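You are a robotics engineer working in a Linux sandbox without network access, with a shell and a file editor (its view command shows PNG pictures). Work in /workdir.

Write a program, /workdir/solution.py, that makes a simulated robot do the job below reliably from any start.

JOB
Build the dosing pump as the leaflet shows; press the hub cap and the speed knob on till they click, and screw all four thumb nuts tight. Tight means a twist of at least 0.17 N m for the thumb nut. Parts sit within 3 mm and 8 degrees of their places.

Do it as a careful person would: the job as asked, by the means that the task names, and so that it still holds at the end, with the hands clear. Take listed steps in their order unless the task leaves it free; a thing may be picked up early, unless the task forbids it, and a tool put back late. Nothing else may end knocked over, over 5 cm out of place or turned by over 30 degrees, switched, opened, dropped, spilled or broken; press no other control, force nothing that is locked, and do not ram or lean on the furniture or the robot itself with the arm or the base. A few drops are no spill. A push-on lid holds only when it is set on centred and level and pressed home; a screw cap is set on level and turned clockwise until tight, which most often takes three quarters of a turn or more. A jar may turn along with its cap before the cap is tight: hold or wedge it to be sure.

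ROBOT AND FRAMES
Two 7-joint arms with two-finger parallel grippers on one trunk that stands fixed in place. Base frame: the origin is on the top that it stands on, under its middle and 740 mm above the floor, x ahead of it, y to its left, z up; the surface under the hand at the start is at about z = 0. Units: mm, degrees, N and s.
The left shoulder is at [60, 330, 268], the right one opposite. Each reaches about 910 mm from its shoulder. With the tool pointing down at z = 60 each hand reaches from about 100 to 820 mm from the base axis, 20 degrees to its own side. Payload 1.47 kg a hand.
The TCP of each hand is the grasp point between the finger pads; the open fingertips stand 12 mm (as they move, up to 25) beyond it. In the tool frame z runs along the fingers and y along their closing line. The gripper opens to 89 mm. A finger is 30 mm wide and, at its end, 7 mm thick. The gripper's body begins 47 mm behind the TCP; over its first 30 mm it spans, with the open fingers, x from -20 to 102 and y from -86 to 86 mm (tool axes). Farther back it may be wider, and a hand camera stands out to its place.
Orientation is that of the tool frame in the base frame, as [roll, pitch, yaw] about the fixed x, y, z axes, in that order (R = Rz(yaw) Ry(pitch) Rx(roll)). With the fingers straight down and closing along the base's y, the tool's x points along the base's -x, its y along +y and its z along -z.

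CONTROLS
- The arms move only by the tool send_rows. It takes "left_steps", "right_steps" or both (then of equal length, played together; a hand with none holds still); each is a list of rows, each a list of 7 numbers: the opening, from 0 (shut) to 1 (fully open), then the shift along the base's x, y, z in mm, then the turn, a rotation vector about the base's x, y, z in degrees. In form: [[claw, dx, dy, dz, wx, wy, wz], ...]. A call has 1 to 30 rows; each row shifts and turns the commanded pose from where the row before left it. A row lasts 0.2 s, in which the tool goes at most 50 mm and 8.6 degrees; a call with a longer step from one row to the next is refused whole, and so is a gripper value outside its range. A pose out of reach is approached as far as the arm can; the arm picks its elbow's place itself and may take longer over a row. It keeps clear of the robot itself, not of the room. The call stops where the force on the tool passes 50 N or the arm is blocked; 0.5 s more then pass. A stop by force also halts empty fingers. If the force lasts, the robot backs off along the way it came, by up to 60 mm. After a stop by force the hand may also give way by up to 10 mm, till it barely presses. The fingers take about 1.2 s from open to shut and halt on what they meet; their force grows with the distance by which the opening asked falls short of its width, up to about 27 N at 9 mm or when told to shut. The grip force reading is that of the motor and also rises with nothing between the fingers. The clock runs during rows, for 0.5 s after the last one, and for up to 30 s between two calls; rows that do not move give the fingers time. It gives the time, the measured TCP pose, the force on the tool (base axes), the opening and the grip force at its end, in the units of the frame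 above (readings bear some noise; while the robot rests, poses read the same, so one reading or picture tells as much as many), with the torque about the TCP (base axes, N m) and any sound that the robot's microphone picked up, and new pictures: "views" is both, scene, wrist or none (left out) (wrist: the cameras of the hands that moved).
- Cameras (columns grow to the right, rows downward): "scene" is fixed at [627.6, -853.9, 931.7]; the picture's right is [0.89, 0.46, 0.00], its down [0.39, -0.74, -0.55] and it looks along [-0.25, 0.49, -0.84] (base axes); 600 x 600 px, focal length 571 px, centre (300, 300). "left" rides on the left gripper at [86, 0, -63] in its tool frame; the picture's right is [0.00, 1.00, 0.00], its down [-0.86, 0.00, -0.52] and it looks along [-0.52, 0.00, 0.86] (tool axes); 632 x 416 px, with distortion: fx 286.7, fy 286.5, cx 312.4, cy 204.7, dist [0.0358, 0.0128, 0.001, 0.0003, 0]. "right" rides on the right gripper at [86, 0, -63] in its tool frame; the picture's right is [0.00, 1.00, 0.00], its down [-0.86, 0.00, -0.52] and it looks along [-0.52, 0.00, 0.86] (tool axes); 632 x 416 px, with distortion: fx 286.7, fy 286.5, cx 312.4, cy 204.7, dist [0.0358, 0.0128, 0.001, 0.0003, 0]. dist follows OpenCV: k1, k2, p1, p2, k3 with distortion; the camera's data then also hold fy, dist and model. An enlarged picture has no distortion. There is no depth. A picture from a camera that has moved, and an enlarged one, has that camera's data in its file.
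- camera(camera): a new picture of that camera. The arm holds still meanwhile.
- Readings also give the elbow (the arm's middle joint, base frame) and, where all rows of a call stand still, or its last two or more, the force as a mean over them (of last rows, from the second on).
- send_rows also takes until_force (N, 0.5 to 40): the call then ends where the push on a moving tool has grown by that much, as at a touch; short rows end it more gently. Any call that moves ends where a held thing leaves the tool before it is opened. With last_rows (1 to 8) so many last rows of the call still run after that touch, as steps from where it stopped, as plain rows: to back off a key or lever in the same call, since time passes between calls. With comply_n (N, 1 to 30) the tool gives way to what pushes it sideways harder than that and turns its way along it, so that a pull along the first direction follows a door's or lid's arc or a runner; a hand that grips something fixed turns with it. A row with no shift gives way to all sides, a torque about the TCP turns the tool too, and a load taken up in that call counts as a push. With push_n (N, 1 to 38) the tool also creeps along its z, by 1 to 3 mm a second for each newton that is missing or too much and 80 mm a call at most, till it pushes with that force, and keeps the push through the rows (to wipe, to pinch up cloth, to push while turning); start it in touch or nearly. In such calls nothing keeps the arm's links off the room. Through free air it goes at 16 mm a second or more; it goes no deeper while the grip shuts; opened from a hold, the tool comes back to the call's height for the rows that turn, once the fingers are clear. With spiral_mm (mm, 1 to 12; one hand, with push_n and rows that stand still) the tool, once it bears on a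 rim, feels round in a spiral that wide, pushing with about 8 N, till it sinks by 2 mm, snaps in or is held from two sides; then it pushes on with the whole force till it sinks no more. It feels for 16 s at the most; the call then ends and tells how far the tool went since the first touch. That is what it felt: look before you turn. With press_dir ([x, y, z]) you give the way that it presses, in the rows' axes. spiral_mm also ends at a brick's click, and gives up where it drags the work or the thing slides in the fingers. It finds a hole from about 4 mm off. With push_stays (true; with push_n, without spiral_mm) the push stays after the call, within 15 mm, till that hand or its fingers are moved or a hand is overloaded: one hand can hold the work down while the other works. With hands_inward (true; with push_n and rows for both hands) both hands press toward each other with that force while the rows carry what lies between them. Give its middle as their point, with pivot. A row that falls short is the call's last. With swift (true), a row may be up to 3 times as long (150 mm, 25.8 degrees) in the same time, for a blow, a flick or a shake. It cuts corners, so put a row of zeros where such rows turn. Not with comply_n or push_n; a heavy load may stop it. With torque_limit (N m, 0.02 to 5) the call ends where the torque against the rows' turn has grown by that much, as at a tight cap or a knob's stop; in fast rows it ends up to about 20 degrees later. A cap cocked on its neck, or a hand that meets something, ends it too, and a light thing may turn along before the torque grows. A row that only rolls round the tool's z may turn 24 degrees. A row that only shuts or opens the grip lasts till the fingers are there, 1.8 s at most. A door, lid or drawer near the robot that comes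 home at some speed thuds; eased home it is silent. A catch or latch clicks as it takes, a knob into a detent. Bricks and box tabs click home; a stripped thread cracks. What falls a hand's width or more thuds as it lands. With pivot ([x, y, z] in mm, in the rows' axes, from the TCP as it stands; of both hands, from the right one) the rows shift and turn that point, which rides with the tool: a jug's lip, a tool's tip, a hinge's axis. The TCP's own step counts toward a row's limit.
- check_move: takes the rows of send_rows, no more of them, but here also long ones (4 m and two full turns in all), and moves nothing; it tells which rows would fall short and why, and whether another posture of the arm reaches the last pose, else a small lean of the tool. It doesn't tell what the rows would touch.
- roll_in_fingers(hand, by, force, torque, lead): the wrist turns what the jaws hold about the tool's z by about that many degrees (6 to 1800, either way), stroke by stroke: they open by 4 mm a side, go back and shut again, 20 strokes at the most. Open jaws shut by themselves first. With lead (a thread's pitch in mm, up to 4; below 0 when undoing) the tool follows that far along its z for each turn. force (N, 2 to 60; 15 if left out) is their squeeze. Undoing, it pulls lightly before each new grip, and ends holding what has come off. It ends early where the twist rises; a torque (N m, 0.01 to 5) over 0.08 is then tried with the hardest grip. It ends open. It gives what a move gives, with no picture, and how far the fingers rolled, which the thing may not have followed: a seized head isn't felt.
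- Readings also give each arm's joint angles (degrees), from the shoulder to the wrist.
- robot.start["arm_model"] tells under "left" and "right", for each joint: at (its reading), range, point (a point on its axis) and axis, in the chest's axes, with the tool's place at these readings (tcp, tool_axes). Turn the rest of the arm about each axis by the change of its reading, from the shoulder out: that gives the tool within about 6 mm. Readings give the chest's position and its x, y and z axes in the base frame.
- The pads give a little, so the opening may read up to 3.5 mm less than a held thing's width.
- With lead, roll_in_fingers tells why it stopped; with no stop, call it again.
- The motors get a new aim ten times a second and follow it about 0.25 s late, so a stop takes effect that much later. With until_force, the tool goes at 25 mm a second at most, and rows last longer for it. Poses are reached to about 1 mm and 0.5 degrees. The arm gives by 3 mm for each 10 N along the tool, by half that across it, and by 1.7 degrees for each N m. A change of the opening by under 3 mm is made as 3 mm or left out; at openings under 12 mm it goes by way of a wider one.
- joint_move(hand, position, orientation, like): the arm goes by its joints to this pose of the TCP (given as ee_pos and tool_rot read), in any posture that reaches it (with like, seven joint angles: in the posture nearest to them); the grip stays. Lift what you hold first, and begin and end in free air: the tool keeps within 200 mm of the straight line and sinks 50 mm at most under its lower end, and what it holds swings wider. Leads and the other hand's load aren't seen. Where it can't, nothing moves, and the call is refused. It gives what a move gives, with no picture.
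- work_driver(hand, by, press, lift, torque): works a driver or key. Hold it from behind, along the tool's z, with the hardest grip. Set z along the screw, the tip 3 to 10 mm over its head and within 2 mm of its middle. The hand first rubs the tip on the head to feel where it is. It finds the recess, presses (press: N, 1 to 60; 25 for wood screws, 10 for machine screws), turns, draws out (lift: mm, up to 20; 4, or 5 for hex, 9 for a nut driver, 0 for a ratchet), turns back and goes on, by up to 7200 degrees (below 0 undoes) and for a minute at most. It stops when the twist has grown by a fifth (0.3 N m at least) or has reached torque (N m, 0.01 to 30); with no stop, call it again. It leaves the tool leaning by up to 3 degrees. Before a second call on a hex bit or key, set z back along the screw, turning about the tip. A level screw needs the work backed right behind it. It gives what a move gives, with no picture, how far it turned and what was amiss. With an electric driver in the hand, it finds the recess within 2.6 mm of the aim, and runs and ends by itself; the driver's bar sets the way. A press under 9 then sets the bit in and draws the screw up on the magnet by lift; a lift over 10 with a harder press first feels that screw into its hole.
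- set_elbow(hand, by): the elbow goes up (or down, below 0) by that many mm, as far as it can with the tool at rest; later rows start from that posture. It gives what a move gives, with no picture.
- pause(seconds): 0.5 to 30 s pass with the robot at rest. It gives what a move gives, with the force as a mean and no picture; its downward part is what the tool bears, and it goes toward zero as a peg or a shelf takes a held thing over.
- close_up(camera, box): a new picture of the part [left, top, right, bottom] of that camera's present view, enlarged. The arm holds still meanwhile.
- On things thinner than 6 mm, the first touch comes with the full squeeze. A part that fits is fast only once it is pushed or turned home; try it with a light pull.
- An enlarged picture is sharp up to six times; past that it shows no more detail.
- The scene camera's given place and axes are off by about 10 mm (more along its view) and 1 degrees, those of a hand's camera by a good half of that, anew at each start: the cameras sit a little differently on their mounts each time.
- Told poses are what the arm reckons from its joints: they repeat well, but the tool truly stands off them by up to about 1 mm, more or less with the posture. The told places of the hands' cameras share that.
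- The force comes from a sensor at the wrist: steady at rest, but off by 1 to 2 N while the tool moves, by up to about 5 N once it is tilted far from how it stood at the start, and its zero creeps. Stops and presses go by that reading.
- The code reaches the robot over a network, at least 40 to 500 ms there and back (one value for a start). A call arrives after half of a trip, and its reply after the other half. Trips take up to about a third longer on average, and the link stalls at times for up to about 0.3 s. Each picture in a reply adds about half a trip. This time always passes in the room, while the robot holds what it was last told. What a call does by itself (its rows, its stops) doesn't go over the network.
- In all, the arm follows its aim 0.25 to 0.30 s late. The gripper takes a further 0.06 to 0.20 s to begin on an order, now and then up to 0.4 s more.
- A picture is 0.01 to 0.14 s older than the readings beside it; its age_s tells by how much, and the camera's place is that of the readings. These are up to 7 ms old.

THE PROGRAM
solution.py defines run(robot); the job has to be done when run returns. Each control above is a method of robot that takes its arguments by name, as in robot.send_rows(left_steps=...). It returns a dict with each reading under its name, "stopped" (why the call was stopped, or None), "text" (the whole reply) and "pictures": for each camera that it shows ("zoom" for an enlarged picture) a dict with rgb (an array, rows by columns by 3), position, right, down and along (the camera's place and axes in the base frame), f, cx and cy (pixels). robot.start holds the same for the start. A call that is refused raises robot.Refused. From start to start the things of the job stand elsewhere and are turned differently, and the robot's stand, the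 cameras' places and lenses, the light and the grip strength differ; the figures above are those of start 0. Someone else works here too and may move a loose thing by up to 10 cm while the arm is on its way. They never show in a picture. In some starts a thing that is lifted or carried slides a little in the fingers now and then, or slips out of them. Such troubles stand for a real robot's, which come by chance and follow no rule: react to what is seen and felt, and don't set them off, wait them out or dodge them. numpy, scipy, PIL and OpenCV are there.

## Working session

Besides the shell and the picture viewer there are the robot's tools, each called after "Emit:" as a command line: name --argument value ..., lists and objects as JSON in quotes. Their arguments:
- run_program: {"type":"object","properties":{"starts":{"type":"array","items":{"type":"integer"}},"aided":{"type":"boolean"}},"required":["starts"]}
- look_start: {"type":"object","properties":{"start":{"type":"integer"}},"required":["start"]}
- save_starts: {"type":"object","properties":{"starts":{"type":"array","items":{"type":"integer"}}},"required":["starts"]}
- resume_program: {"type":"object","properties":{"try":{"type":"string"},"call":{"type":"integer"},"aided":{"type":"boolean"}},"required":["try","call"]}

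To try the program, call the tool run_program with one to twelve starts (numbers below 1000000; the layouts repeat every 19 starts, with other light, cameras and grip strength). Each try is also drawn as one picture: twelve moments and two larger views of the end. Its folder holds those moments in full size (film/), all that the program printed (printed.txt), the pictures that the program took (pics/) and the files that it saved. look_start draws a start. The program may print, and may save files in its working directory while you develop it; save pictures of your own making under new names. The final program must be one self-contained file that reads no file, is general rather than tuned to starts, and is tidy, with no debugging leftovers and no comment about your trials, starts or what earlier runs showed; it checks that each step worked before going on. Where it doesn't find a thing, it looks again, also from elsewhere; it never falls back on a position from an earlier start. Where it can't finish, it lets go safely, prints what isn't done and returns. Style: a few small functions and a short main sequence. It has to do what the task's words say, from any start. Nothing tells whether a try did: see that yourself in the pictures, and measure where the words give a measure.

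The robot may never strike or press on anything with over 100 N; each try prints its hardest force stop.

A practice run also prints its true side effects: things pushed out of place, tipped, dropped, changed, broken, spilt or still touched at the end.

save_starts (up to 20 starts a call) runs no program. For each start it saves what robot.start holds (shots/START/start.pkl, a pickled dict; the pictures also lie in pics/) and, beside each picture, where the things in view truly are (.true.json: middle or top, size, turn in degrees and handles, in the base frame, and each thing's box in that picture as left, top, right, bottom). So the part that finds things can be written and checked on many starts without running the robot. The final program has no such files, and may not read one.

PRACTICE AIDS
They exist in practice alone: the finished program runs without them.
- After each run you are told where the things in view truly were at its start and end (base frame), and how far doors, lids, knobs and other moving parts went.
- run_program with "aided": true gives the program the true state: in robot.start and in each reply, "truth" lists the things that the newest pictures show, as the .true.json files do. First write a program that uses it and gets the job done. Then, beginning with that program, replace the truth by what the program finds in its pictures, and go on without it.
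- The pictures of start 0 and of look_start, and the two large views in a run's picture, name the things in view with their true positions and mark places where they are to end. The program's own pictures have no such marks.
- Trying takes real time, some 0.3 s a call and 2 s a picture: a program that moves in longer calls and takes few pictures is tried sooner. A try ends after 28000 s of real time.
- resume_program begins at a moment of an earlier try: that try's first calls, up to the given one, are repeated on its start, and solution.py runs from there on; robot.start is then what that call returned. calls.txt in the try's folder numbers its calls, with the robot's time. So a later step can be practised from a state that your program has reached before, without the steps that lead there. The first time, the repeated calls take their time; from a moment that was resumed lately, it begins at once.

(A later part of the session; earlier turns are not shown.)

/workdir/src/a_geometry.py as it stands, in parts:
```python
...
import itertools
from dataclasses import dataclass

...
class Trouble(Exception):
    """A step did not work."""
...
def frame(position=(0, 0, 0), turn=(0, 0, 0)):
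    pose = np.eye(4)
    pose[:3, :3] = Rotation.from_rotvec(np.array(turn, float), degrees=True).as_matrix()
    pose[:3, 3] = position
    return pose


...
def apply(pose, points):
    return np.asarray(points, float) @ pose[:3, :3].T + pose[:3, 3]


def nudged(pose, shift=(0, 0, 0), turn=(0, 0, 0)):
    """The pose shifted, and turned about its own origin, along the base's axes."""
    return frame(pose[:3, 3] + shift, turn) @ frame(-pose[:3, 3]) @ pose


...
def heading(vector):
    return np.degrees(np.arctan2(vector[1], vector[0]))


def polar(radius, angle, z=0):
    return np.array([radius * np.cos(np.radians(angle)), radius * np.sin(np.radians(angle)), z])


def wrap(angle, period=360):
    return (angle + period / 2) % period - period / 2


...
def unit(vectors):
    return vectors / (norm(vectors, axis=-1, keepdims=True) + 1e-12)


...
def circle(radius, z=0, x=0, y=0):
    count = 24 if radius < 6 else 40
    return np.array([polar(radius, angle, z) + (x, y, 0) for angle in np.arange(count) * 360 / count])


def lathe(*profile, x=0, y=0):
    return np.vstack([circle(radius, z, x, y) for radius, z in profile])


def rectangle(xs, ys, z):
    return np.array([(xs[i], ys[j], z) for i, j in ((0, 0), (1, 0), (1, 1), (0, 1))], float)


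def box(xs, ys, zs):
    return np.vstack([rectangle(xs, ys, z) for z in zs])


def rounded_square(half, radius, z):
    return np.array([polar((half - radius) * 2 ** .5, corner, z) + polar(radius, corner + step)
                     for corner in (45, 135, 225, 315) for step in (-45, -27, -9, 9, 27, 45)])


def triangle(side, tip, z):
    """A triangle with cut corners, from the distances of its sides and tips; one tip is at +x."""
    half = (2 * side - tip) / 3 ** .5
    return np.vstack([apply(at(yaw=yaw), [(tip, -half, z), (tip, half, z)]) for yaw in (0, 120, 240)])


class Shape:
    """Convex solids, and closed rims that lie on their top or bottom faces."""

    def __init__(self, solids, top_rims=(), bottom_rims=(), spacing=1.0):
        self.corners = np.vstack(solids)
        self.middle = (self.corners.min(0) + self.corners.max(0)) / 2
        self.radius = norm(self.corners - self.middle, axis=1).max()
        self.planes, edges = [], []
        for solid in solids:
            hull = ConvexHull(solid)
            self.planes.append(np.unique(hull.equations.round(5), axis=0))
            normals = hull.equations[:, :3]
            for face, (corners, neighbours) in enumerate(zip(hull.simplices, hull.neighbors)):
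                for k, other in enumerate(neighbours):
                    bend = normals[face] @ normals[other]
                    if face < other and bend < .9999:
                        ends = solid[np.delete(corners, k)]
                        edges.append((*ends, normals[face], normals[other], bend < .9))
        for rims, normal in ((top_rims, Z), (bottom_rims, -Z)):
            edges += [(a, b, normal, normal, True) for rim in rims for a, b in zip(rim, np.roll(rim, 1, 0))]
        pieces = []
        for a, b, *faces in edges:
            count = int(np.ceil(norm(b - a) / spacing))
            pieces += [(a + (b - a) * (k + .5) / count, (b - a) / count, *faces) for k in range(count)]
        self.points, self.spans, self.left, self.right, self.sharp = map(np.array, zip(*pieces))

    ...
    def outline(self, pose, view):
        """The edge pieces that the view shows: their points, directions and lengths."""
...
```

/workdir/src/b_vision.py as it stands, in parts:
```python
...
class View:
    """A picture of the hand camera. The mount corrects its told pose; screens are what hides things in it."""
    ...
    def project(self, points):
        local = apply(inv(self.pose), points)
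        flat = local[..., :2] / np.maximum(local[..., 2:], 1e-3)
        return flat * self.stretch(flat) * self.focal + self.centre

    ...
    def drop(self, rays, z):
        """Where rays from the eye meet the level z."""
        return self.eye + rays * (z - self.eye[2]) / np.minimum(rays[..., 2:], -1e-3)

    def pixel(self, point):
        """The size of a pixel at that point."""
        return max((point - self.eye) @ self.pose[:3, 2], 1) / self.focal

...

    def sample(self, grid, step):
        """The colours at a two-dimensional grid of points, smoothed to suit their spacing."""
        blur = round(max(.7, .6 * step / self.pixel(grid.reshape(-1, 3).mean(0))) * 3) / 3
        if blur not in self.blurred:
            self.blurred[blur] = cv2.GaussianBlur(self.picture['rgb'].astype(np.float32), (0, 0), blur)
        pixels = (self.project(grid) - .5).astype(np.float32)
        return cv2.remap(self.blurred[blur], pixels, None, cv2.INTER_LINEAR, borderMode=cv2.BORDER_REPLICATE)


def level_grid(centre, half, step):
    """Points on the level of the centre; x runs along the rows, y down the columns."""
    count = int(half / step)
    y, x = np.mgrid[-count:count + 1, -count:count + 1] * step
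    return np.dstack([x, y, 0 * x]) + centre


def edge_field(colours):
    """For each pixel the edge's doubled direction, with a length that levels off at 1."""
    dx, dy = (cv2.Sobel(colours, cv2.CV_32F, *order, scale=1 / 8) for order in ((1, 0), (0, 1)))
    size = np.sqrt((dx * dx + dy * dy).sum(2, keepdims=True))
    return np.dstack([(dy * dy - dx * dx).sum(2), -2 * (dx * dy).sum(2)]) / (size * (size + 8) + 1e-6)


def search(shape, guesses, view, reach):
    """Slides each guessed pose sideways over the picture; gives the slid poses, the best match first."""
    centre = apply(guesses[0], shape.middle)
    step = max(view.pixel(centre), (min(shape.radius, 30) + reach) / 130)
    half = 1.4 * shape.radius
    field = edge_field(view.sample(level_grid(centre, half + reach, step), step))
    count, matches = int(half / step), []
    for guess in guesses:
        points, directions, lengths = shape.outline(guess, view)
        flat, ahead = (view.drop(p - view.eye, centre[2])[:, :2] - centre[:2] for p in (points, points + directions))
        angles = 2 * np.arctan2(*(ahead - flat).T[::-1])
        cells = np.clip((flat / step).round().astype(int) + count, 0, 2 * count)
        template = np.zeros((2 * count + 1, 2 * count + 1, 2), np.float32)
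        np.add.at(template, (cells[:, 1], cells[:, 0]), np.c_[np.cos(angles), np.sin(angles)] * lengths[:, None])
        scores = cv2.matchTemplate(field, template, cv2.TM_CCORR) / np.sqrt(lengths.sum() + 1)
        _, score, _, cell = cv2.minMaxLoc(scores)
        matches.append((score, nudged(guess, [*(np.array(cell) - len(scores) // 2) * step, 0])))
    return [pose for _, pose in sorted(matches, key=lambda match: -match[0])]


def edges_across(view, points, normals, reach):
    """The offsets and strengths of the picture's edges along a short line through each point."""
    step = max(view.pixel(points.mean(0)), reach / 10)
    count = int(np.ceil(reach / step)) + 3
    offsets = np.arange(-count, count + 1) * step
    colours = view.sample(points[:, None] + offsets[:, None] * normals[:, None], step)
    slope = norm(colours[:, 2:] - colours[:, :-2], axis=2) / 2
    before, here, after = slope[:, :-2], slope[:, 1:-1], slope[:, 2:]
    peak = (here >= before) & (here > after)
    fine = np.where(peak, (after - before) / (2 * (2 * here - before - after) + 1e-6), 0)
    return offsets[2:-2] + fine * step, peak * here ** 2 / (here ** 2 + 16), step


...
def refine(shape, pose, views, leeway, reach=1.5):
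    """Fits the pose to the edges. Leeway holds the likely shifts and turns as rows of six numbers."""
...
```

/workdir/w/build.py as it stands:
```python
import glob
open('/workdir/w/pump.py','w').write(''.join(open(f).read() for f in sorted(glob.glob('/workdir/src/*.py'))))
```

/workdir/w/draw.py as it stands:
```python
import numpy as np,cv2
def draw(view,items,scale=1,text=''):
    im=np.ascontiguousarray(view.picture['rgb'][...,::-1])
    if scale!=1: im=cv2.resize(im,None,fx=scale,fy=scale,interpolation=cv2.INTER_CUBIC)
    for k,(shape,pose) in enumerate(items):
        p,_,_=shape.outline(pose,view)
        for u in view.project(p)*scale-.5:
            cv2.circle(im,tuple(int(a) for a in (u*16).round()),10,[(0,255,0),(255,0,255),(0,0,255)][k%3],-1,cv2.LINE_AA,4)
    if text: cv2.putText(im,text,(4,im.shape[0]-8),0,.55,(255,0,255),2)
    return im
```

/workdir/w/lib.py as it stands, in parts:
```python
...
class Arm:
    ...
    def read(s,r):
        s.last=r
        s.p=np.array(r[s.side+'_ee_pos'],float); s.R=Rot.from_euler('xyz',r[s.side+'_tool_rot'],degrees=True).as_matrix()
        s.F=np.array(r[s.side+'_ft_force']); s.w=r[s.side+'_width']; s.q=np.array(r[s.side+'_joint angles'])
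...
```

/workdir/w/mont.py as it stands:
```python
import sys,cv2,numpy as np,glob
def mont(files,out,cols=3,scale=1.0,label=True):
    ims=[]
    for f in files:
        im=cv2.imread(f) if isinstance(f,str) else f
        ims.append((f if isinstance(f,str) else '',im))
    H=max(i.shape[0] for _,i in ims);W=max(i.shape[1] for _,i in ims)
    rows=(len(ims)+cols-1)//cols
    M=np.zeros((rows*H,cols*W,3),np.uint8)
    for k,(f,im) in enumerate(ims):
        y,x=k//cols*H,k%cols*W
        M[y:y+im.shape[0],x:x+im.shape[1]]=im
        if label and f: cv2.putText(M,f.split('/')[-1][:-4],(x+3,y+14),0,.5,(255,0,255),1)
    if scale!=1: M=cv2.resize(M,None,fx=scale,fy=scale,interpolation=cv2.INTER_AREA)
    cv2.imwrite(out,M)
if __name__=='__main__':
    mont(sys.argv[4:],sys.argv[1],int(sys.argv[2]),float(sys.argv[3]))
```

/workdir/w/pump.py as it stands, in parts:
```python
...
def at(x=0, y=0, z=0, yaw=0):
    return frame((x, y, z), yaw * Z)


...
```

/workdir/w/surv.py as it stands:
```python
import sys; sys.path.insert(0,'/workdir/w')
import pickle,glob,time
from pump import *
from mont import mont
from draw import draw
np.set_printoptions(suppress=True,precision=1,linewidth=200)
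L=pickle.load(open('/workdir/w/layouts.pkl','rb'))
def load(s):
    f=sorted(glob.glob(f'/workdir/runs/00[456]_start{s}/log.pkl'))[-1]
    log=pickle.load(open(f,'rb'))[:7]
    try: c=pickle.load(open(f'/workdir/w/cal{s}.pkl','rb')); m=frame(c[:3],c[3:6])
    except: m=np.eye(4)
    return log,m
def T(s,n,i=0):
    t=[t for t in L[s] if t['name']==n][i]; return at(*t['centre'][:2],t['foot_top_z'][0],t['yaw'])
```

```bash
cd /workdir; cat > w/leaf2.py <<'E'
import sys; sys.path.insert(0,'/workdir/w')
from surv import *
LEAFLET=Shape([np.vstack([rectangle((-212,212),(0,160),0),rectangle((-212,212),(150,160),260)])],spacing=8)
def raised_points(views):
    sift = cv2.SIFT_create(1200, contrastThreshold=.02)
    features = []
    for view in views:
        mask=np.full((416,632),255,np.uint8); mask[245:,:215]=0; mask[245:,415:]=0
        keys, looks = sift.detectAndCompute(cv2.cvtColor(view.picture['rgb'], cv2.COLOR_RGB2GRAY), mask)
        features.append((view.eye, view.rays([key.pt for key in keys]), unit(looks)))
    points = []
    for (eye, rays, looks), (other_eye, other_rays, other_looks) in itertools.combinations(features, 2):
        baseline = other_eye - eye
        likeness = looks @ other_looks.T * (abs(unit(np.cross(rays, baseline)) @ other_rays.T) < .015)
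        best = other_rays[likeness.argmax(1)]
        normals = np.cross(rays, best)
        depths = (np.cross(baseline, best) * normals).sum(1) / ((normals ** 2).sum(1) + 1e-9)
        mutual=likeness.argmax(0)[likeness.argmax(1)]==np.arange(len(rays))
        points += list((eye + rays * depths[:, None])[(likeness.max(1) > .85) & (depths > 120)&mutual])
    points=np.array(points)
    return points[(points[:,2]>15)&(points[:,2]<265)]
ims=[]
for s in range(19):
    log,m=load(s); V=[View(e['pic'],m) for e in log]; t=time.time()
    P=raised_points(V); best=(0,)
    for yaw in range(0,360,1):
        d=P@polar(1,yaw+90,-np.tan(np.radians(30))); h,e=np.histogram(d,np.arange(-900,900,4)); h=h[1:]+h[:-1]
        if h.max()>best[0]: best=(int(h.max()),yaw,int(e[h.argmax()+1]),abs(d-e[h.argmax()+1])<5)
    Q=apply(at(yaw=-best[1]),P[best[3]]); x=np.sort(Q[:,0])
    inside=(x[None]-x[:,None]); k=((inside>=0)&(inside<405)).sum(1).argmax(); x=x[(x>=x[k])&(x<x[k]+405)]
    pose=at(yaw=best[1])@at((x[0]+x[-1])/2,best[2])
    print(s,len(P),best[:3],x[[0,1,2,-3,-2,-1]],(x[-1]-x[0]).round(),Q[:,2].max().round(),apply(at(yaw=45),pose[:3,3]))
    k=max(range(7),key=lambda k:len(LEAFLET.outline(pose,V[k])[0]))
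    ims.append(draw(V[k],[(LEAFLET,pose)],text=str(s)))
mont(ims,'w/m1.png',5,.6)
E
python3 w/leaf2.py
```

```text
0 317 (77, 318, 252) [183.1 183.3 184.9 550.6 581.8 581.8] 399.0 97.0 [368.8 271.7   0. ]
1 326 (58, 314, 28) [578.  580.3 582.  729.2 835.9 881.2] 303.0 179.0 [730.   15.3   0. ]
2 523 (106, 313, 232) [185.8 199.4 199.8 539.6 548.6 554.8] 369.0 146.0 [378.2 218.9   0. ]
3 349 (46, 271, 452) [349.5 349.5 349.6 463.7 518.5 530.6] 181.0 130.0 [630.6  19.4   0. ]
4 369 (74, 308, 308) [190.6 192.2 197.9 532.2 534.1 537.9] 347.0 101.0 [399.  261.3   0. ]
5 355 (56, 129, -240) [-888.1 -806.3 -800.2 -563.  -563.  -559.8] 328.0 228.0 [745. 163.   0.]
6 271 (46, 310, 268) [275.6 284.5 285.9 589.6 599.9 622.4] 347.0 121.0 [470.7 227.8   0. ]
7 403 (87, 325, 196) [196.7 201.5 201.5 556.4 556.5 562.7] 366.0 114.0 [339.9 259.    0. ]
8 484 (122, 315, 232) [231.5 235.9 248.7 603.5 629.4 633.1] 402.0 140.0 [432.3 232.    0. ]
9 471 (53, 309, 324) [277.2 279.7 280.  674.9 674.9 674.9] 398.0 117.0 [507.3 272.5   0. ]
10 316 (72, 315, 228) [178.  181.1 185.2 535.1 539.4 541.6] 364.0 130.0 [359.8 228.    0. ]
11 310 (61, 331, 104) [315.8 318.9 323.8 687.4 687.5 693.8] 378.0 163.0 [456.6 239.1   0. ]
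12 358 (73, 307, 304) [150.9 156.8 162.6 495.4 495.7 516. ] 365.0 112.0 [372.5 254.6   0. ]
13 450 (102, 315, 248) [286.5 292.7 292.7 690.2 690.7 691.2] 405.0 122.0 [488.8 248.    0. ]
14 313 (61, 315, 188) [200.5 200.7 203.5 555.7 556.4 557. ] 357.0 169.0 [378.8 188.    0. ]
15 217 (67, 321, 220) [243.8 245.8 245.9 626.4 626.7 627.4] 384.0 122.0 [410.2 264.3   0. ]
16 223 (44, 329, 140) [303.5 303.5 303.6 603.9 611.2 614.7] 311.0 143.0 [411.6 246.9   0. ]
17 309 (42, 304, 160) [578.1 578.1 578.5 810.3 875.5 875.8] 298.0 201.0 [744.1  18.4   0. ]
18 339 (88, 310, 276) [217.1 229.6 229.7 568.5 594.3 600.5] 383.0 130.0 [431.3 239.3   0. ]
```

View /workdir/w/m1.png

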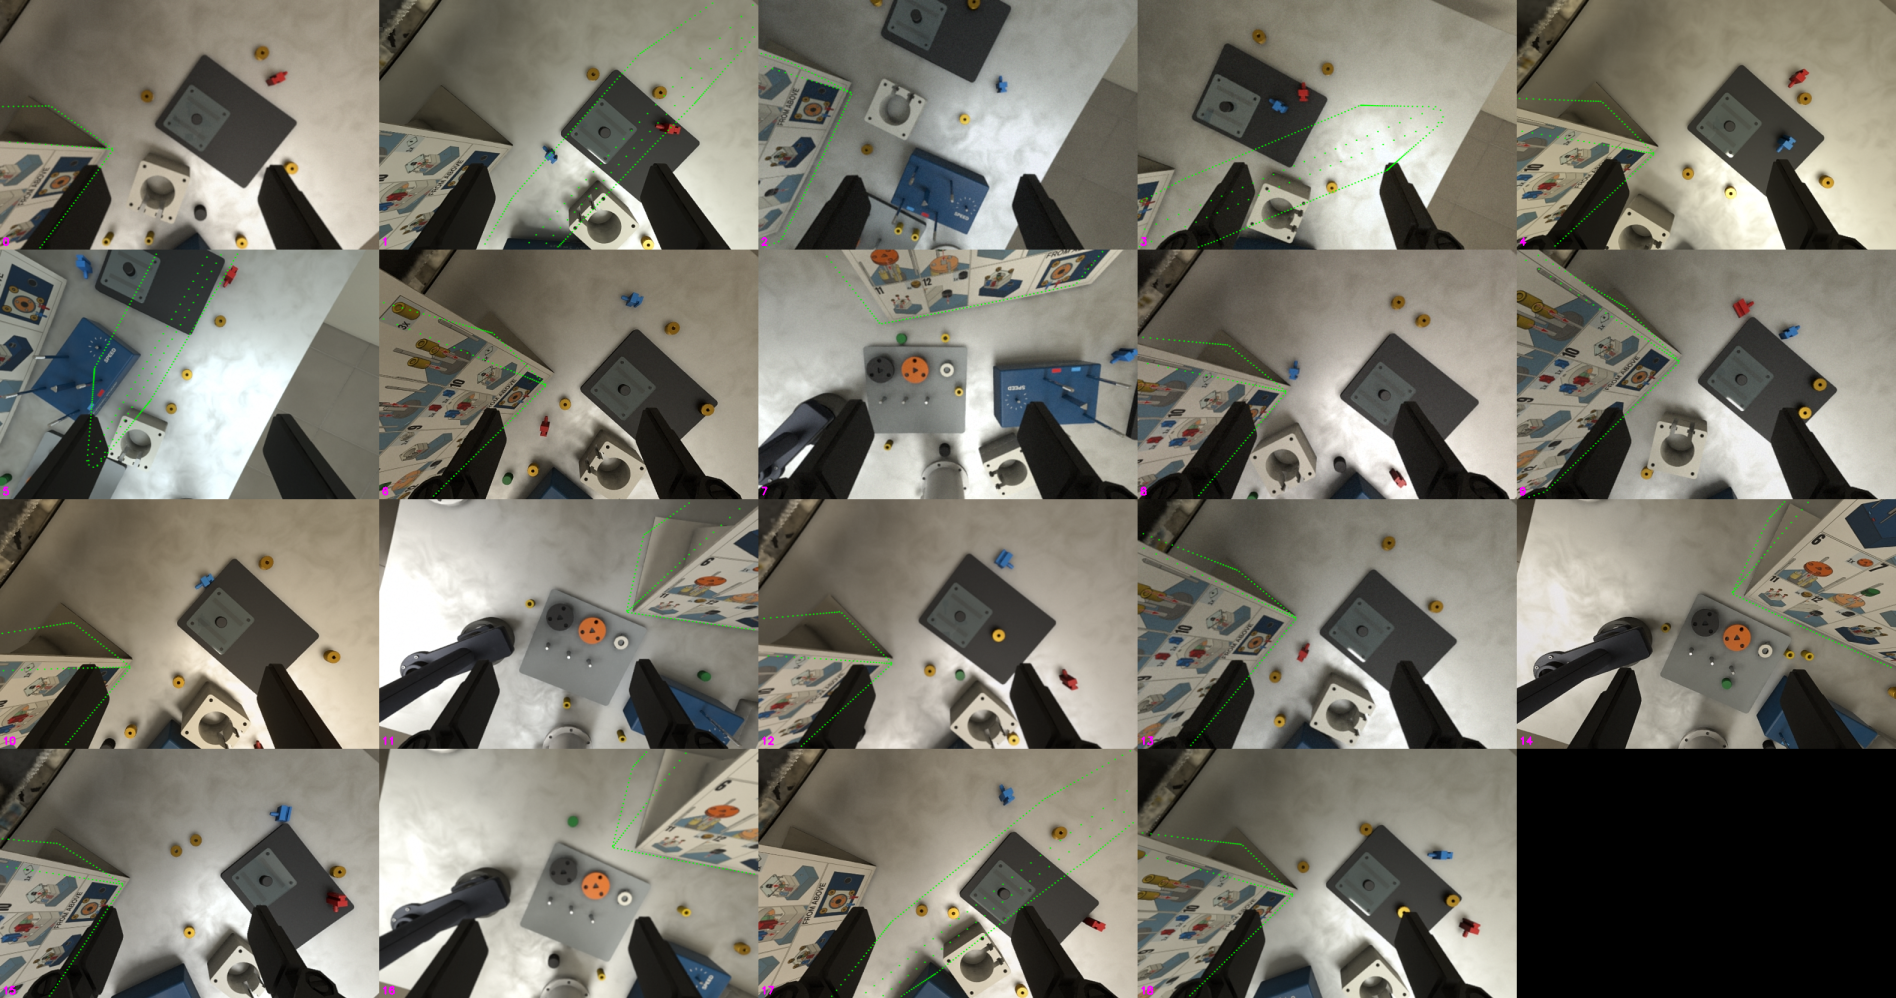

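```bash
cd /workdir; sed -i 's/cv2.SIFT_create(1200, contrastThreshold=.02)/cv2.SIFT_create(1200, contrastThreshold=.05, edgeThreshold=7)/' w/leaf2.py; python3 w/leaf2.py | cut -c1-140
```

```text
0 168 (42, 245, 536) [-124.3 -122.8 -118.3  268.7  268.7  268.7] 393.0 69.0 [528.4 115.5   0. ]
1 195 (52, 130, -144) [-666.4 -666.4 -666.4 -585.  -584.8 -584.8] 82.0 66.0 [635.8  88.9   0. ]
2 189 (40, 313, 232) [199.4 199.8 200.3 539.6 548.6 554.8] 355.0 138.0 [384.9 218.7   0. ]
3 127 (35, 136, -36) [-664.7 -664.7 -664.3 -584.2 -583.4 -583.4] 81.0 63.0 [623.3  46.9   0. ]
4 224 (55, 308, 308) [190.6 192.2 197.9 523.9 532.2 534.1] 344.0 93.0 [397.2 261.5   0. ]
5 216 (48, 125, -280) [-886.4 -886.4 -885.  -547.8 -547.8 -547.7] 339.0 120.0 [754.8 151.2   0. ]
6 129 (33, 321, -60) [605.5 609.6 611.5 823.8 824.  824. ] 218.0 55.0 [717.1  15.    0. ]
7 118 (34, 325, 196) [201.5 204.8 210.9 538.8 538.9 553.4] 352.0 113.0 [337.7 258.6   0. ]
8 161 (60, 314, 240) [243.9 245.6 245.6 587.3 588.5 635.5] 392.0 140.0 [443.8 232.3   0. ]
9 193 (35, 26, -544) [139.8 149.6 264.4 390.2 390.3 467.5] 328.0 61.0 [613.2 110.    0. ]
10 182 (56, 315, 228) [185.2 185.2 185.3 532.5 539.4 541.6] 356.0 130.0 [363.4 228.    0. ]
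11 187 (44, 331, 104) [318.9 323.8 325.4 687.4 687.5 693.8] 375.0 133.0 [458.1 239.5   0. ]
12 223 (53, 131, -120) [-663.7 -663.7 -663.5 -582.7 -582.7 -582.7] 81.0 57.0 [630.1  76.2   0. ]
13 176 (36, 132, -140) [-807.3 -807.1 -807.  -565.9 -565.9 -565.7] 242.0 56.0 [692.9 103.9   0. ]
14 176 (41, 315, 188) [200.5 200.7 203.5 552.8 555.7 556.4] 356.0 169.0 [378.4 188.    0. ]
15 115 (51, 321, 220) [256.5 259.2 259.5 602.9 626.4 626.7] 370.0 111.0 [416.2 265.    0. ]
16 138 (36, 317, -44) [594.1 594.1 595.7 873.2 873.3 873.8] 280.0 61.0 [735.1 -18.4   0. ]
17 162 (32, 304, 160) [578.1 578.1 578.5 717.7 717.7 717.7] 140.0 56.0 [666.5  33.4   0. ]
18 165 (44, 310, 276) [229.7 231.7 231.7 563.2 568.5 594.3] 365.0 130.0 [434.5 239.    0. ]
```

```bash
cd /workdir; sed -i 's/contrastThreshold=.05, edgeThreshold=7/contrastThreshold=.025/; s/    points=np.array(points)/    points=np.array(points); points=points[np.unique((points\/[20,20,200]).round(),axis=0,return_index=True)[1]]/; s/range(0,360,1)/range(-90,1)/' w/leaf2.py; python3 w/leaf2.py | cut -c1-140
```

```text
0 106 (20, -40, 240) [195.5 210.2 221.7 507.1 516.3 528.3] 333.0 97.0 [339.6 270.6   0. ]
1 137 (25, -47, 264) [187.2 203.1 207.9 526.1 539.9 579.5] 392.0 107.0 [392.3 250.5   0. ]
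2 203 (41, -47, 232) [185.8 199.4 199.8 525.6 548.6 554.8] 369.0 141.0 [378.2 218.9   0. ]
3 132 (14, -46, 316) [185.4 194.8 195.9 399.1 411.8 460.6] 275.0 59.0 [328.5 310.3   0. ]
4 141 (24, -52, 308) [190.6 201.8 207.1 523.9 534.1 537.9] 347.0 101.0 [399.  261.3   0. ]
5 125 (14, -46, 300) [287.9 299.5 301.2 589.3 594.3 603.9] 316.0 92.0 [451.  292.2   0. ]
6 146 (27, -50, 268) [275.6 284.5 285.9 578.6 586.1 622.4] 347.0 121.0 [470.7 227.8   0. ]
7 150 (35, -36, 204) [192.5 206.6 213.8 546.1 549.8 552.4] 360.0 113.0 [335.9 259.8   0. ]
8 198 (43, -45, 232) [248.7 250.5 254.1 592.8 603.5 629.4] 381.0 140.0 [439.1 232.    0. ]
9 179 (21, -50, 316) [284.8 285.9 286.  657.7 680.5 688.6] 404.0 117.0 [512.4 272.4   0. ]
10 146 (30, -45, 228) [178.  185.3 185.3 517.9 535.1 541.6] 364.0 130.0 [359.8 228.    0. ]
11 139 (31, -30, 112) [305.6 320.9 322.7 684.7 693.9 705.4] 400.0 163.0 [459.3 239.    0. ]
12 98 (30, -52, 300) [168.8 171.8 173.7 474.1 479.5 496.5] 328.0 112.0 [366.7 257.2   0. ]
13 155 (42, -45, 248) [285.1 286.5 294.2 647.7 671.7 678.7] 394.0 122.0 [481.9 248.    0. ]
14 148 (28, -45, 188) [205.2 208.1 248.5 550.  556.4 609.9] 405.0 169.0 [407.5 188.    0. ]
15 106 (32, -39, 220) [245.8 259.5 263.7 592.3 602.8 626.4] 381.0 111.0 [410.7 264.4   0. ]
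16 87 (23, -31, 140) [303.6 304.6 307.8 570.  603.9 611.2] 308.0 143.0 [409.9 246.5   0. ]
17 123 (23, -31, 152) [293.1 295.3 298.5 596.4 640.8 648.8] 356.0 130.0 [420.2 261.4   0. ]
18 132 (42, -51, 280) [211.1 223.9 232.3 553.7 563.4 588.1] 377.0 130.0 [426.7 236.7   0. ]
```

```bash
cd /workdir; cat > src/c_models.py <<'E'

# ---------------------------------------------------------------- the pump; a part's origin is at its foot

DECK, SHAFT_TOP, STUD_TOP, DIAL_TOP = 62, 112, 138, 76  # heights on the motor, whose origin is under the shaft
DIAL_X, SLOT_X, BOARD = 94, 17.85, 12
STUDS = [(40, 40), (-40, 40), (-40, -40), (40, -40)]
PIN_PLACES = [tuple(polar(21, angle)[:2]) for angle in (90, 210, 330)]


def stud(x=0, y=0):
    return lathe((3, 120), (3, STUD_TOP - 1), (2, STUD_TOP), x=x, y=y)


def disc(height, bore, through):
    top, foot = ([triangle(4.6, 7.05, z)] + [circle(bore, z, x, y) for x, y in PIN_PLACES] for z in (height, 0))
    return Shape([lathe((28.9, 0), (28.9, height))], top, foot if through else foot[:1])


def plate(height):
    return np.vstack([rounded_square(49.9, 6, z) for z in (0, height)])


def stud_holes(z):
    return [circle(3.65, z, x, y) for x, y in STUDS]


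def slot_rim(x):
    half = [(4.85, -50), (4.85, -46.1), (7.85, -46.1), (7.85, -39.6), (4.85, -39.6), (4.85, -31)]
    return np.array([(x + dx, y, 56) for dx, y in half + [(-dx, y) for dx, y in half[::-1]]])


def barb(*profile):
    return apply(frame((0, 0, 12.2), 90 * X), lathe(*profile))


TICKS = [apply(at(DIAL_X, 0, DECK, angle), rectangle((17.85, 22.15), (-.5, .5), 0)) for angle in range(-30, 211, 30)]
MARKS = [rectangle((x - 8.1, x + 8.1), (-58.6, -51.4), DECK) for x in (-18, 18)]
DIAL_SHAFT = lathe((3, DECK), (3, DIAL_TOP - 1), (2, DIAL_TOP), x=DIAL_X)
DRIVE_SHAFT = np.vstack([triangle(4, 6.7, DECK), triangle(4, 6.7, SHAFT_TOP - .4), triangle(3.65, 6.5, SHAFT_TOP)])
MOTOR = Shape([box((-63.5, 123.5), (-61, 61), (0, DECK)), DRIVE_SHAFT, DIAL_SHAFT]
              + [lathe((3, DECK), (3, STUD_TOP), x=x, y=y) for x, y in STUDS], TICKS + MARKS, spacing=2)
LANDMARKS = Shape([stud(x, y) for x, y in STUDS] + [DIAL_SHAFT], TICKS + MARKS)
DIAL = Shape([DIAL_SHAFT], TICKS)
SHAFT = Shape([DRIVE_SHAFT])
STUD = Shape([stud()])
WASHER = Shape([lathe((14.45, 0), (15.05, .6), (15.05, 3.4), (14.45, 4))], [circle(7.75, 4)], [circle(7.75, 0)])
DRIVE, KEEPER = disc(9, 4.45, False), disc(7, 4.75, True)
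PIN = Shape([lathe((2.8, 0), (4, 1.2), (4, 34.8), (2.8, 36))])
ROLLER = Shape([lathe((8.4, 0), (9, .6), (9, 19.4), (8.4, 20))], [circle(5, 20)], [circle(5, 0)])
CAP = Shape([lathe((10.5, 0), (11, .5), (11, 12), (10, 13))], [], [circle(7.3, 0)])
HOUSING = Shape([plate(56)], [circle(33.5, 56), slot_rim(-SLOT_X), slot_rim(SLOT_X)] + stud_holes(56),
                [circle(33.5, 0)] + stud_holes(0), spacing=2)
FITTING = Shape([box((-8.8, 8.8), (-5.6, 5.6), (.3, 28.9)), box((-4, 4), (5.6, 11.7), (0, 29)),
                 box((-6.8, 6.8), (11.7, 16.4), (.3, 28.9)), barb((3.3, 5.6), (3.3, 10.8)),
                 barb((4.3, 10.8), (3.3, 15.7)), barb((4.3, 15.7), (2.9, 21.8))])
COVER = Shape([plate(4.8), lathe((11, 4.8), (11, 18.8), (9.7, 20))], stud_holes(4.8), spacing=2)
NUT = Shape([lathe((12.5, 5.5), (12.5, 15.25), (11.9, 16)), lathe((6, 0), (6, 5.5))], [circle(4, 16)], [circle(4, 0)])
KNOB = Shape([lathe((14, 0), (14, 16.5), (12.5, 18))], [], [circle(3.6, 0)])
TRAY = Shape([box((-115, 115), (-105, 105), (0, BOARD))], spacing=4)
MAT = Shape([box((-90, 90), (-120, 120), (0, BOARD))], spacing=4)
LEAFLET = Shape([np.vstack([rectangle((-212, 212), (0, 160), 0), rectangle((-212, 212), (150, 160), 260)])], spacing=8)


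# ---------------------------------------------------------------- the robot and its room

BASE = np.array([60., -330., 0.])  # the right arm's foot
TABLE = at(yaw=-45)  # x runs along the table's front edge, y toward the wall
TRUNK = Shape([lathe((52, 0), (52, 95)), box((-120, 73), (-30, 30), (90, 112)), lathe((25, 100), (25, 700))], spacing=20)
ARM_FOOT = Shape([lathe((65, 0), (65, 12)), lathe((48, 12), (48, 170))], spacing=20)
WALL = Shape([box((0, 1100), (520, 540), (0, 700))], spacing=50)


def on_table(points):
    along, back, _ = np.moveaxis(apply(inv(TABLE), points), -1, 0)
    return (abs(along - 520) < 540) & (abs(back - 70) < 360) & (norm((points - BASE)[..., :2], axis=-1) < 860)


def finger_reach(width):
    """How far the fingertips stand beyond the TCP at this opening."""
    return np.sqrt(55 ** 2 - (width / 2 - 9) ** 2) - 29.9


@lru_cache
def fingers(width):
    tip, inner = finger_reach(width), width / 2
    one = [np.vstack([rectangle((-15, 15), (inner, inner + thick), tip - back) for back, thick in ((0, 7), (46, 18))]),
           np.vstack([rectangle((-18, 18), (inner + 4, inner + thick), tip - back) for back, thick in ((40, 22), (90, 60))])]
    return Shape(one + [solid * (1, -1, 1) for solid in one], spacing=50)

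E
sed -i 's/^from dataclasses import dataclass$/from dataclasses import dataclass\nfrom functools import lru_cache/' src/a_geometry.py
python3 - <<'E'
s=open('/workdir/src/a_geometry.py').read()
s=s.replace("        self.corners = np.vstack(solids)\n","        self.solids, self.corners = solids, np.vstack(solids)\n")
open('/workdir/src/a_geometry.py','w').write(s)
s=open('/workdir/src/b_vision.py').read()
a=s.index('def search('); b=s.index('def edges_across')
s=s[:a]+'''def correlate(field, cells, directions, lengths, count):
    """Slides an outline, given in cells from its middle, over an edge field; gives the best score and shift."""
    angles = 2 * np.arctan2(directions[:, 1], directions[:, 0])
    cells = np.clip(cells.round().astype(int) + count, 0, 2 * count)
    template = np.zeros((2 * count + 1, 2 * count + 1, 2), np.float32)
    np.add.at(template, (cells[:, 1], cells[:, 0]), np.c_[np.cos(angles), np.sin(angles)] * lengths[:, None])
    scores = cv2.matchTemplate(field, template, cv2.TM_CCORR) / np.sqrt(lengths.sum() + 1)
    _, score, _, cell = cv2.minMaxLoc(scores)
    return score, np.append(np.array(cell) - len(scores) // 2, 0)


def search(shape, guesses, view, reach):
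    """Slides each guessed pose sideways over the picture; gives the slid poses, the best match first."""
    centre = apply(guesses[0], shape.middle)
    step = max(view.pixel(centre), (min(shape.radius, 30) + reach) / 130)
    half = 1.4 * shape.radius
    field = edge_field(view.sample(level_grid(centre, half + reach, step), step))
    matches = []
    for guess in guesses:
        points, directions, lengths = shape.outline(guess, view)
        flat, ahead = (view.drop(p - view.eye, centre[2]) - centre for p in (points, points + directions))
        score, shift = correlate(field, flat[:, :2] / step, ahead - flat, lengths, int(half / step))
        matches.append((score, nudged(guess, shift * step)))
    return [pose for _, pose in sorted(matches, key=lambda match: -match[0])]


'''+s[b:]
s=s.replace('''    def sample(self, grid, step):''','''    def uncovered(self, things, margin):
        """A mask of the picture without what these (shape, pose) pairs cover, grown by a margin in pixels."""
        mask = np.ones(self.size[::-1], np.uint8)
        for shape, pose in things:
            for skin in shape.skins:
                points = apply(pose, skin)
                local = apply(inv(self.pose), points)
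                points = points[norm(local[:, :2], axis=1) < 4 * local[:, 2]]
                if len(points) > 2:
                    cv2.fillConvexPoly(mask, cv2.convexHull(self.project(points).astype(np.int32)), 0)
        return cv2.erode(mask, np.ones((2 * margin + 1,) * 2, np.uint8), borderValue=0)

    def sample(self, grid, step):''')
open('/workdir/src/b_vision.py','w').write(s)
s=open('/workdir/src/a_geometry.py').read()
s=s.replace('''        self.solids, self.corners = solids, np.vstack(solids)
''','''        self.corners = np.vstack(solids)
''').replace('''        self.planes, edges = [], []
''','''        self.planes, self.skins, edges = [], [], []
''').replace('''            normals = hull.equations[:, :3]
''','''            self.skins.append(surface_points(hull, max(4, 2 * spacing)))
            normals = hull.equations[:, :3]
''').replace('''class Shape:''','''def surface_points(hull, spacing):
    """Points spread over a convex hull."""
    points = []
    for corners in hull.points[hull.simplices]:
        count = int(np.ceil(norm(corners - np.roll(corners, 1, 0), axis=1).max() / spacing))
        shares = [(i, j, count - i - j) for i in range(count + 1) for j in range(count + 1 - i)]
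        points.append(np.array(shares) @ corners / count)
    points = np.vstack([hull.points] + points)
    return points[np.unique((points / spacing * 1.5).round(), axis=0, return_index=True)[1]]


class Shape:''')
open('/workdir/src/a_geometry.py','w').write(s)
E
sed -i 's/lathe((25, 100), (25, 700))\], spacing=20)/lathe((25, 100), (25, 700))], spacing=6)/; s/lathe((48, 12), (48, 170))\], spacing=20)/lathe((48, 12), (48, 170))], spacing=6)/; s/(0, 700))\], spacing=50)/(0, 700))], spacing=20)/; s/for solid in one\], spacing=50)/for solid in one], spacing=8)/' src/c_models.py
cat > src/d_survey.py <<'E'

# ---------------------------------------------------------------- finding things in the overview pictures

OVERVIEW_MIDDLE, OVERVIEW_HALF = np.array([350., -335., 0.]), 620


def raised_points(views):
    """Printed features that two views share and that lie above the table."""
    sift, features, points = cv2.SIFT_create(1200, contrastThreshold=.025), [], []
    for view in views:
        grey = cv2.cvtColor(view.picture['rgb'], cv2.COLOR_RGB2GRAY)
        keys, looks = sift.detectAndCompute(grey, view.uncovered(view.screens, 6))
        if keys:
            features.append((view.eye, view.rays([key.pt for key in keys]), unit(looks)))
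    for (eye, rays, looks), (other_eye, other_rays, other_looks) in itertools.combinations(features, 2):
        baseline = other_eye - eye
        likeness = looks @ other_looks.T * (abs(unit(np.cross(rays, baseline)) @ other_rays.T) < .015)
        partners = likeness.argmax(1)
        normals = np.cross(rays, other_rays[partners])
        depths = (np.cross(baseline, other_rays[partners]) * normals).sum(1) / ((normals ** 2).sum(1) + 1e-9)
        sure = (likeness.max(1) > .85) & (likeness.argmax(0)[partners] == np.arange(len(rays))) & (depths > 120)
        points += [point for point in (eye + rays * depths[:, None])[sure] if 15 < point[2] < 265]
    points = np.reshape(points, (-1, 3))
    return points[np.unique((points / (20, 20, 200)).round(), axis=0, return_index=True)[1]]


def find_leaflet(views):
    """The leaflet's pose: the leaning plane that holds the most raised features."""
    points, planes = raised_points(views), []
    for yaw in range(-90, 1):
        along, back, up = apply(at(yaw=-yaw), points).T
        feet = back - up * np.tan(np.radians(30))
        planes += [(along[abs(feet - foot) < 4], yaw, foot) for foot in feet]
    along, yaw, foot = max(planes, key=lambda plane: len(plane[0]), default=((), 0, 0))
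    if len(along) < 10:
        raise Trouble('the leaflet was not found')
    guesses = [at(yaw=yaw) @ at(np.median(along) + shift, foot) for shift in range(-140, 141, 10)]
    return max((refine(LEAFLET, guess, views, [6, 3, 0, 0, 0, 1], 5) for guess in guesses),
               key=lambda fit: fit.share * fit.length).pose


def mosaic(views, known, z, step):
    """The edges of all views, laid onto the level z, without those of the known things."""
    grid = level_grid(OVERVIEW_MIDDLE + z * Z, OVERVIEW_HALF, step)
    total, weights = 0, 1e-4
    for view in views:
        pixels = view.project(grid).astype(np.float32)
        free = cv2.remap(view.uncovered(view.screens + known, 4), pixels, None, cv2.INTER_NEAREST)
        weight = (free * unit(view.eye - grid)[..., 2] ** 12)[..., None]
        total, weights = total + weight * edge_field(view.sample(grid, step)), weights + weight
    return (total / weights * on_table(grid)[..., None]).astype(np.float32), grid


def find_large(shape, z, foot, views, known, period=360):
    """The likeliest pose of a large thing, by the edges of its face at the height z over its foot."""
    step = shape.radius / 40
    field, _ = mosaic(views, known, foot + z, step)
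    face = shape.sharp & (abs(shape.points[:, 2] - z) < .1)
    matches = []
    for yaw in np.arange(0, period, 3):
        pose = at(yaw=yaw) @ frame(-shape.middle * (1, 1, 0))
        spans = apply(at(yaw=yaw), shape.spans[face])
        score, shift = correlate(field, apply(pose, shape.points[face])[:, :2] / step, spans, norm(spans, axis=1), 40)
        matches.append((score, nudged(pose, OVERVIEW_MIDDLE + shift * step + foot * Z)))
    return max(matches, key=lambda match: match[0])[1]


def unexplained_spots(views, known, boards):
    """Places with edges that belong to nothing known, the clearest first."""
    step = 1.3
    field, grid = mosaic(views, known, 15, step)
    strength = norm(field, axis=2)
    for shape, pose in boards:
        corners = (apply(pose, shape.corners[:4]) - grid[0, 0])[:, :2] / step
        cv2.polylines(strength, [corners.round().astype(np.int32)], True, 0, 15)
    density, spots = cv2.GaussianBlur(np.maximum(strength - .3, 0), (0, 0), 6 / step), []
    while density.max() > .01 and len(spots) < 40:
        _, peak, _, (column, row) = cv2.minMaxLoc(density)
        spots.append((peak,grid[row, column]))
        cv2.circle(density, (column, row), int(24 / step), 0, -1)
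    return spots,strength

E
python3 w/build.py; cat > w/t_surv.py <<'E'
import sys; sys.path.insert(0,'/workdir/w')
from surv import *
ims=[]; out={}
for s in map(int,sys.argv[1:]):
    log,m=load(s); t=time.time()
    V=[View(e['pic'],m,[(fingers(89),frame(e['p'])@np.block([[e['R'],np.zeros((3,1))],[np.zeros((1,3)),1]]))]) for e in log]
    known=[(TRUNK,np.eye(4)),(ARM_FOOT,frame(BASE))]
    lf=find_leaflet(V); known.append((LEAFLET,lf)); t1=time.time()
    r={}
    for n,sh,z,foot,per in (('pump motor',MOTOR,62,0,360),('track housing',HOUSING,56,0,360),('tray',TRAY,12,0,180),('mat',MAT,12,0,180),('pump cover',COVER,4.8,20,90)):
        p=find_large(sh,z,foot,V,known,per); f=refine(sh,p,V,[4,4,0,0,0,3],4); r[n]=f
        if n not in('tray','mat'): known.append((sh,f.pose))
    def d(n,ref,per=360): e=inv(ref)@r[n].pose; return '%s %.0f %.0f y%.0f s%.2f'%(n[-5:],e[0,3],e[1,3],wrap(heading(e[:,0]),per),r[n].share)
    print(s,d('pump motor',T(s,'pump motor')@at(-30)),'|',d('track housing',T(s,'track housing')),'|',d('tray',T(s,'keeper disc')@at(0,-55),180),'|',d('mat',T(s,'pump cover')@at(30,-60),180),'|',d('pump cover',T(s,'pump cover'),90),'t %.1f %.1f'%(t1-t,time.time()-t1),flush=True)
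    out[s]=(lf,r)
    pickle.dump((lf,{k:f.pose for k,f in r.items()}),open(f'w/large{s}.pkl','wb'))
E
(python3 w/t_surv.py 0 1 2 3 4 5 6 7 8 9 & python3 w/t_surv.py 10 11 12 13 14 15 16 17 18; wait) | sort -n
```

```text
0 motor -1 -5 y1 s0.27 | using 1 1 y0 s0.33 | tray -2 -4 y-0 s0.37 | mat -5 3 y0 s0.50 | cover -1 -1 y0 s0.52 t 1.8 12.4
1 motor -1 3 y-0 s0.41 | using 0 1 y-1 s0.37 | tray -0 -0 y-0 s0.44 | mat -5 7 y-0 s0.55 | cover -0 2 y0 s0.43 t 1.1 10.8
2 motor 0 -4 y0 s0.45 | using -1 5 y-0 s0.37 | tray -3 -3 y1 s0.47 | mat -8 6 y0 s0.47 | cover -3 -0 y0 s0.42 t 1.3 10.2
3 motor -6 -3 y1 s0.29 | using -3 5 y-1 s0.30 | tray -4 1 y-0 s0.31 | mat -10 9 y-0 s0.49 | cover -6 1 y0 s0.43 t 1.2 10.9
4 motor -2 4 y1 s0.35 | using -5 -1 y0 s0.40 | tray -3 -1 y1 s0.36 | mat -11 6 y0 s0.61 | cover -6 1 y0 s0.59 t 1.7 11.4
5 motor -1 2 y-1 s0.31 | using 1 -6 y2 s0.27 | tray -1 1 y0 s0.40 | mat -5 6 y1 s0.39 | cover -1 4 y-0 s0.33 t 1.1 10.3
6 motor 4 -3 y-1 s0.37 | using -0 6 y1 s0.45 | tray 5 -5 y-0 s0.34 | mat -7 0 y0 s0.45 | cover -0 -5 y0 s0.40 t 1.1 9.3
7 motor -5 -7 y0 s0.38 | using -6 7 y179 s0.38 | tray -1 12 y-0 s0.43 | mat 3 12 y-1 s0.43 | cover 10 5 y-1 s0.51 t 1.1 10.0
8 motor -4 1 y-1 s0.52 | using 0 3 y-0 s0.51 | tray -1 3 y-0 s0.66 | mat -3 8 y0 s0.51 | cover 2 2 y-0 s0.59 t 2.2 10.6
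9 motor 2 1 y0 s0.59 | using 3 -2 y0 s0.55 | tray -3 3 y0 s0.52 | mat -3 10 y-0 s0.69 | cover 3 4 y-0 s0.64 t 0.9 9.8
10 motor -1 -1 y0 s0.35 | using 2 1 y-1 s0.31 | tray -3 0 y0 s0.40 | mat -5 7 y0 s0.42 | cover -1 2 y0 s0.41 t 1.4 11.3
11 motor 1 1 y0 s0.54 | using 1 1 y-0 s0.64 | tray 1 -0 y0 s0.67 | mat -5 6 y-0 s0.67 | cover 1 1 y-0 s0.73 t 1.4 10.5
12 motor 0 1 y0 s0.65 | using -1 -1 y-0 s0.72 | tray -0 -1 y-0 s0.73 | mat -6 4 y-1 s0.83 | cover -0 -1 y-1 s0.76 t 1.0 10.7
13 motor -1 -0 y0 s0.57 | using -1 1 y-0 s0.66 | tray -1 -0 y-0 s0.67 | mat -5 6 y-0 s0.71 | cover -0 1 y0 s0.76 t 1.1 10.3
14 motor 0 -4 y1 s0.37 | using -2 -3 y1 s0.42 | tray 3 -2 y-1 s0.55 | mat -7 2 y-1 s0.59 | cover -1 -4 y-1 s0.52 t 1.2 10.3
15 motor -3 0 y0 s0.36 | using -4 3 y-0 s0.31 | tray -3 -3 y0 s0.42 | mat -9 7 y-1 s0.35 | cover -3 -0 y1 s0.30 t 1.1 10.5
16 motor 2 5 y0 s0.49 | using 3 4 y0 s0.55 | tray -8 3 y1 s0.43 | mat -10 11 y0 s0.64 | cover -6 5 y0 s0.55 t 1.3 9.5
17 motor 1 2 y0 s0.56 | using 1 -1 y-0 s0.62 | tray 0 6 y0 s0.53 | mat -4 6 y0 s0.66 | cover 1 1 y0 s0.65 t 1.0 10.8
18 motor -0 0 y-0 s0.58 | using -1 -0 y-0 s0.70 | tray -1 -1 y-0 s0.67 | mat -6 4 y-0 s0.78 | cover -1 -1 y-0 s0.81 t 1.1 10.1
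```

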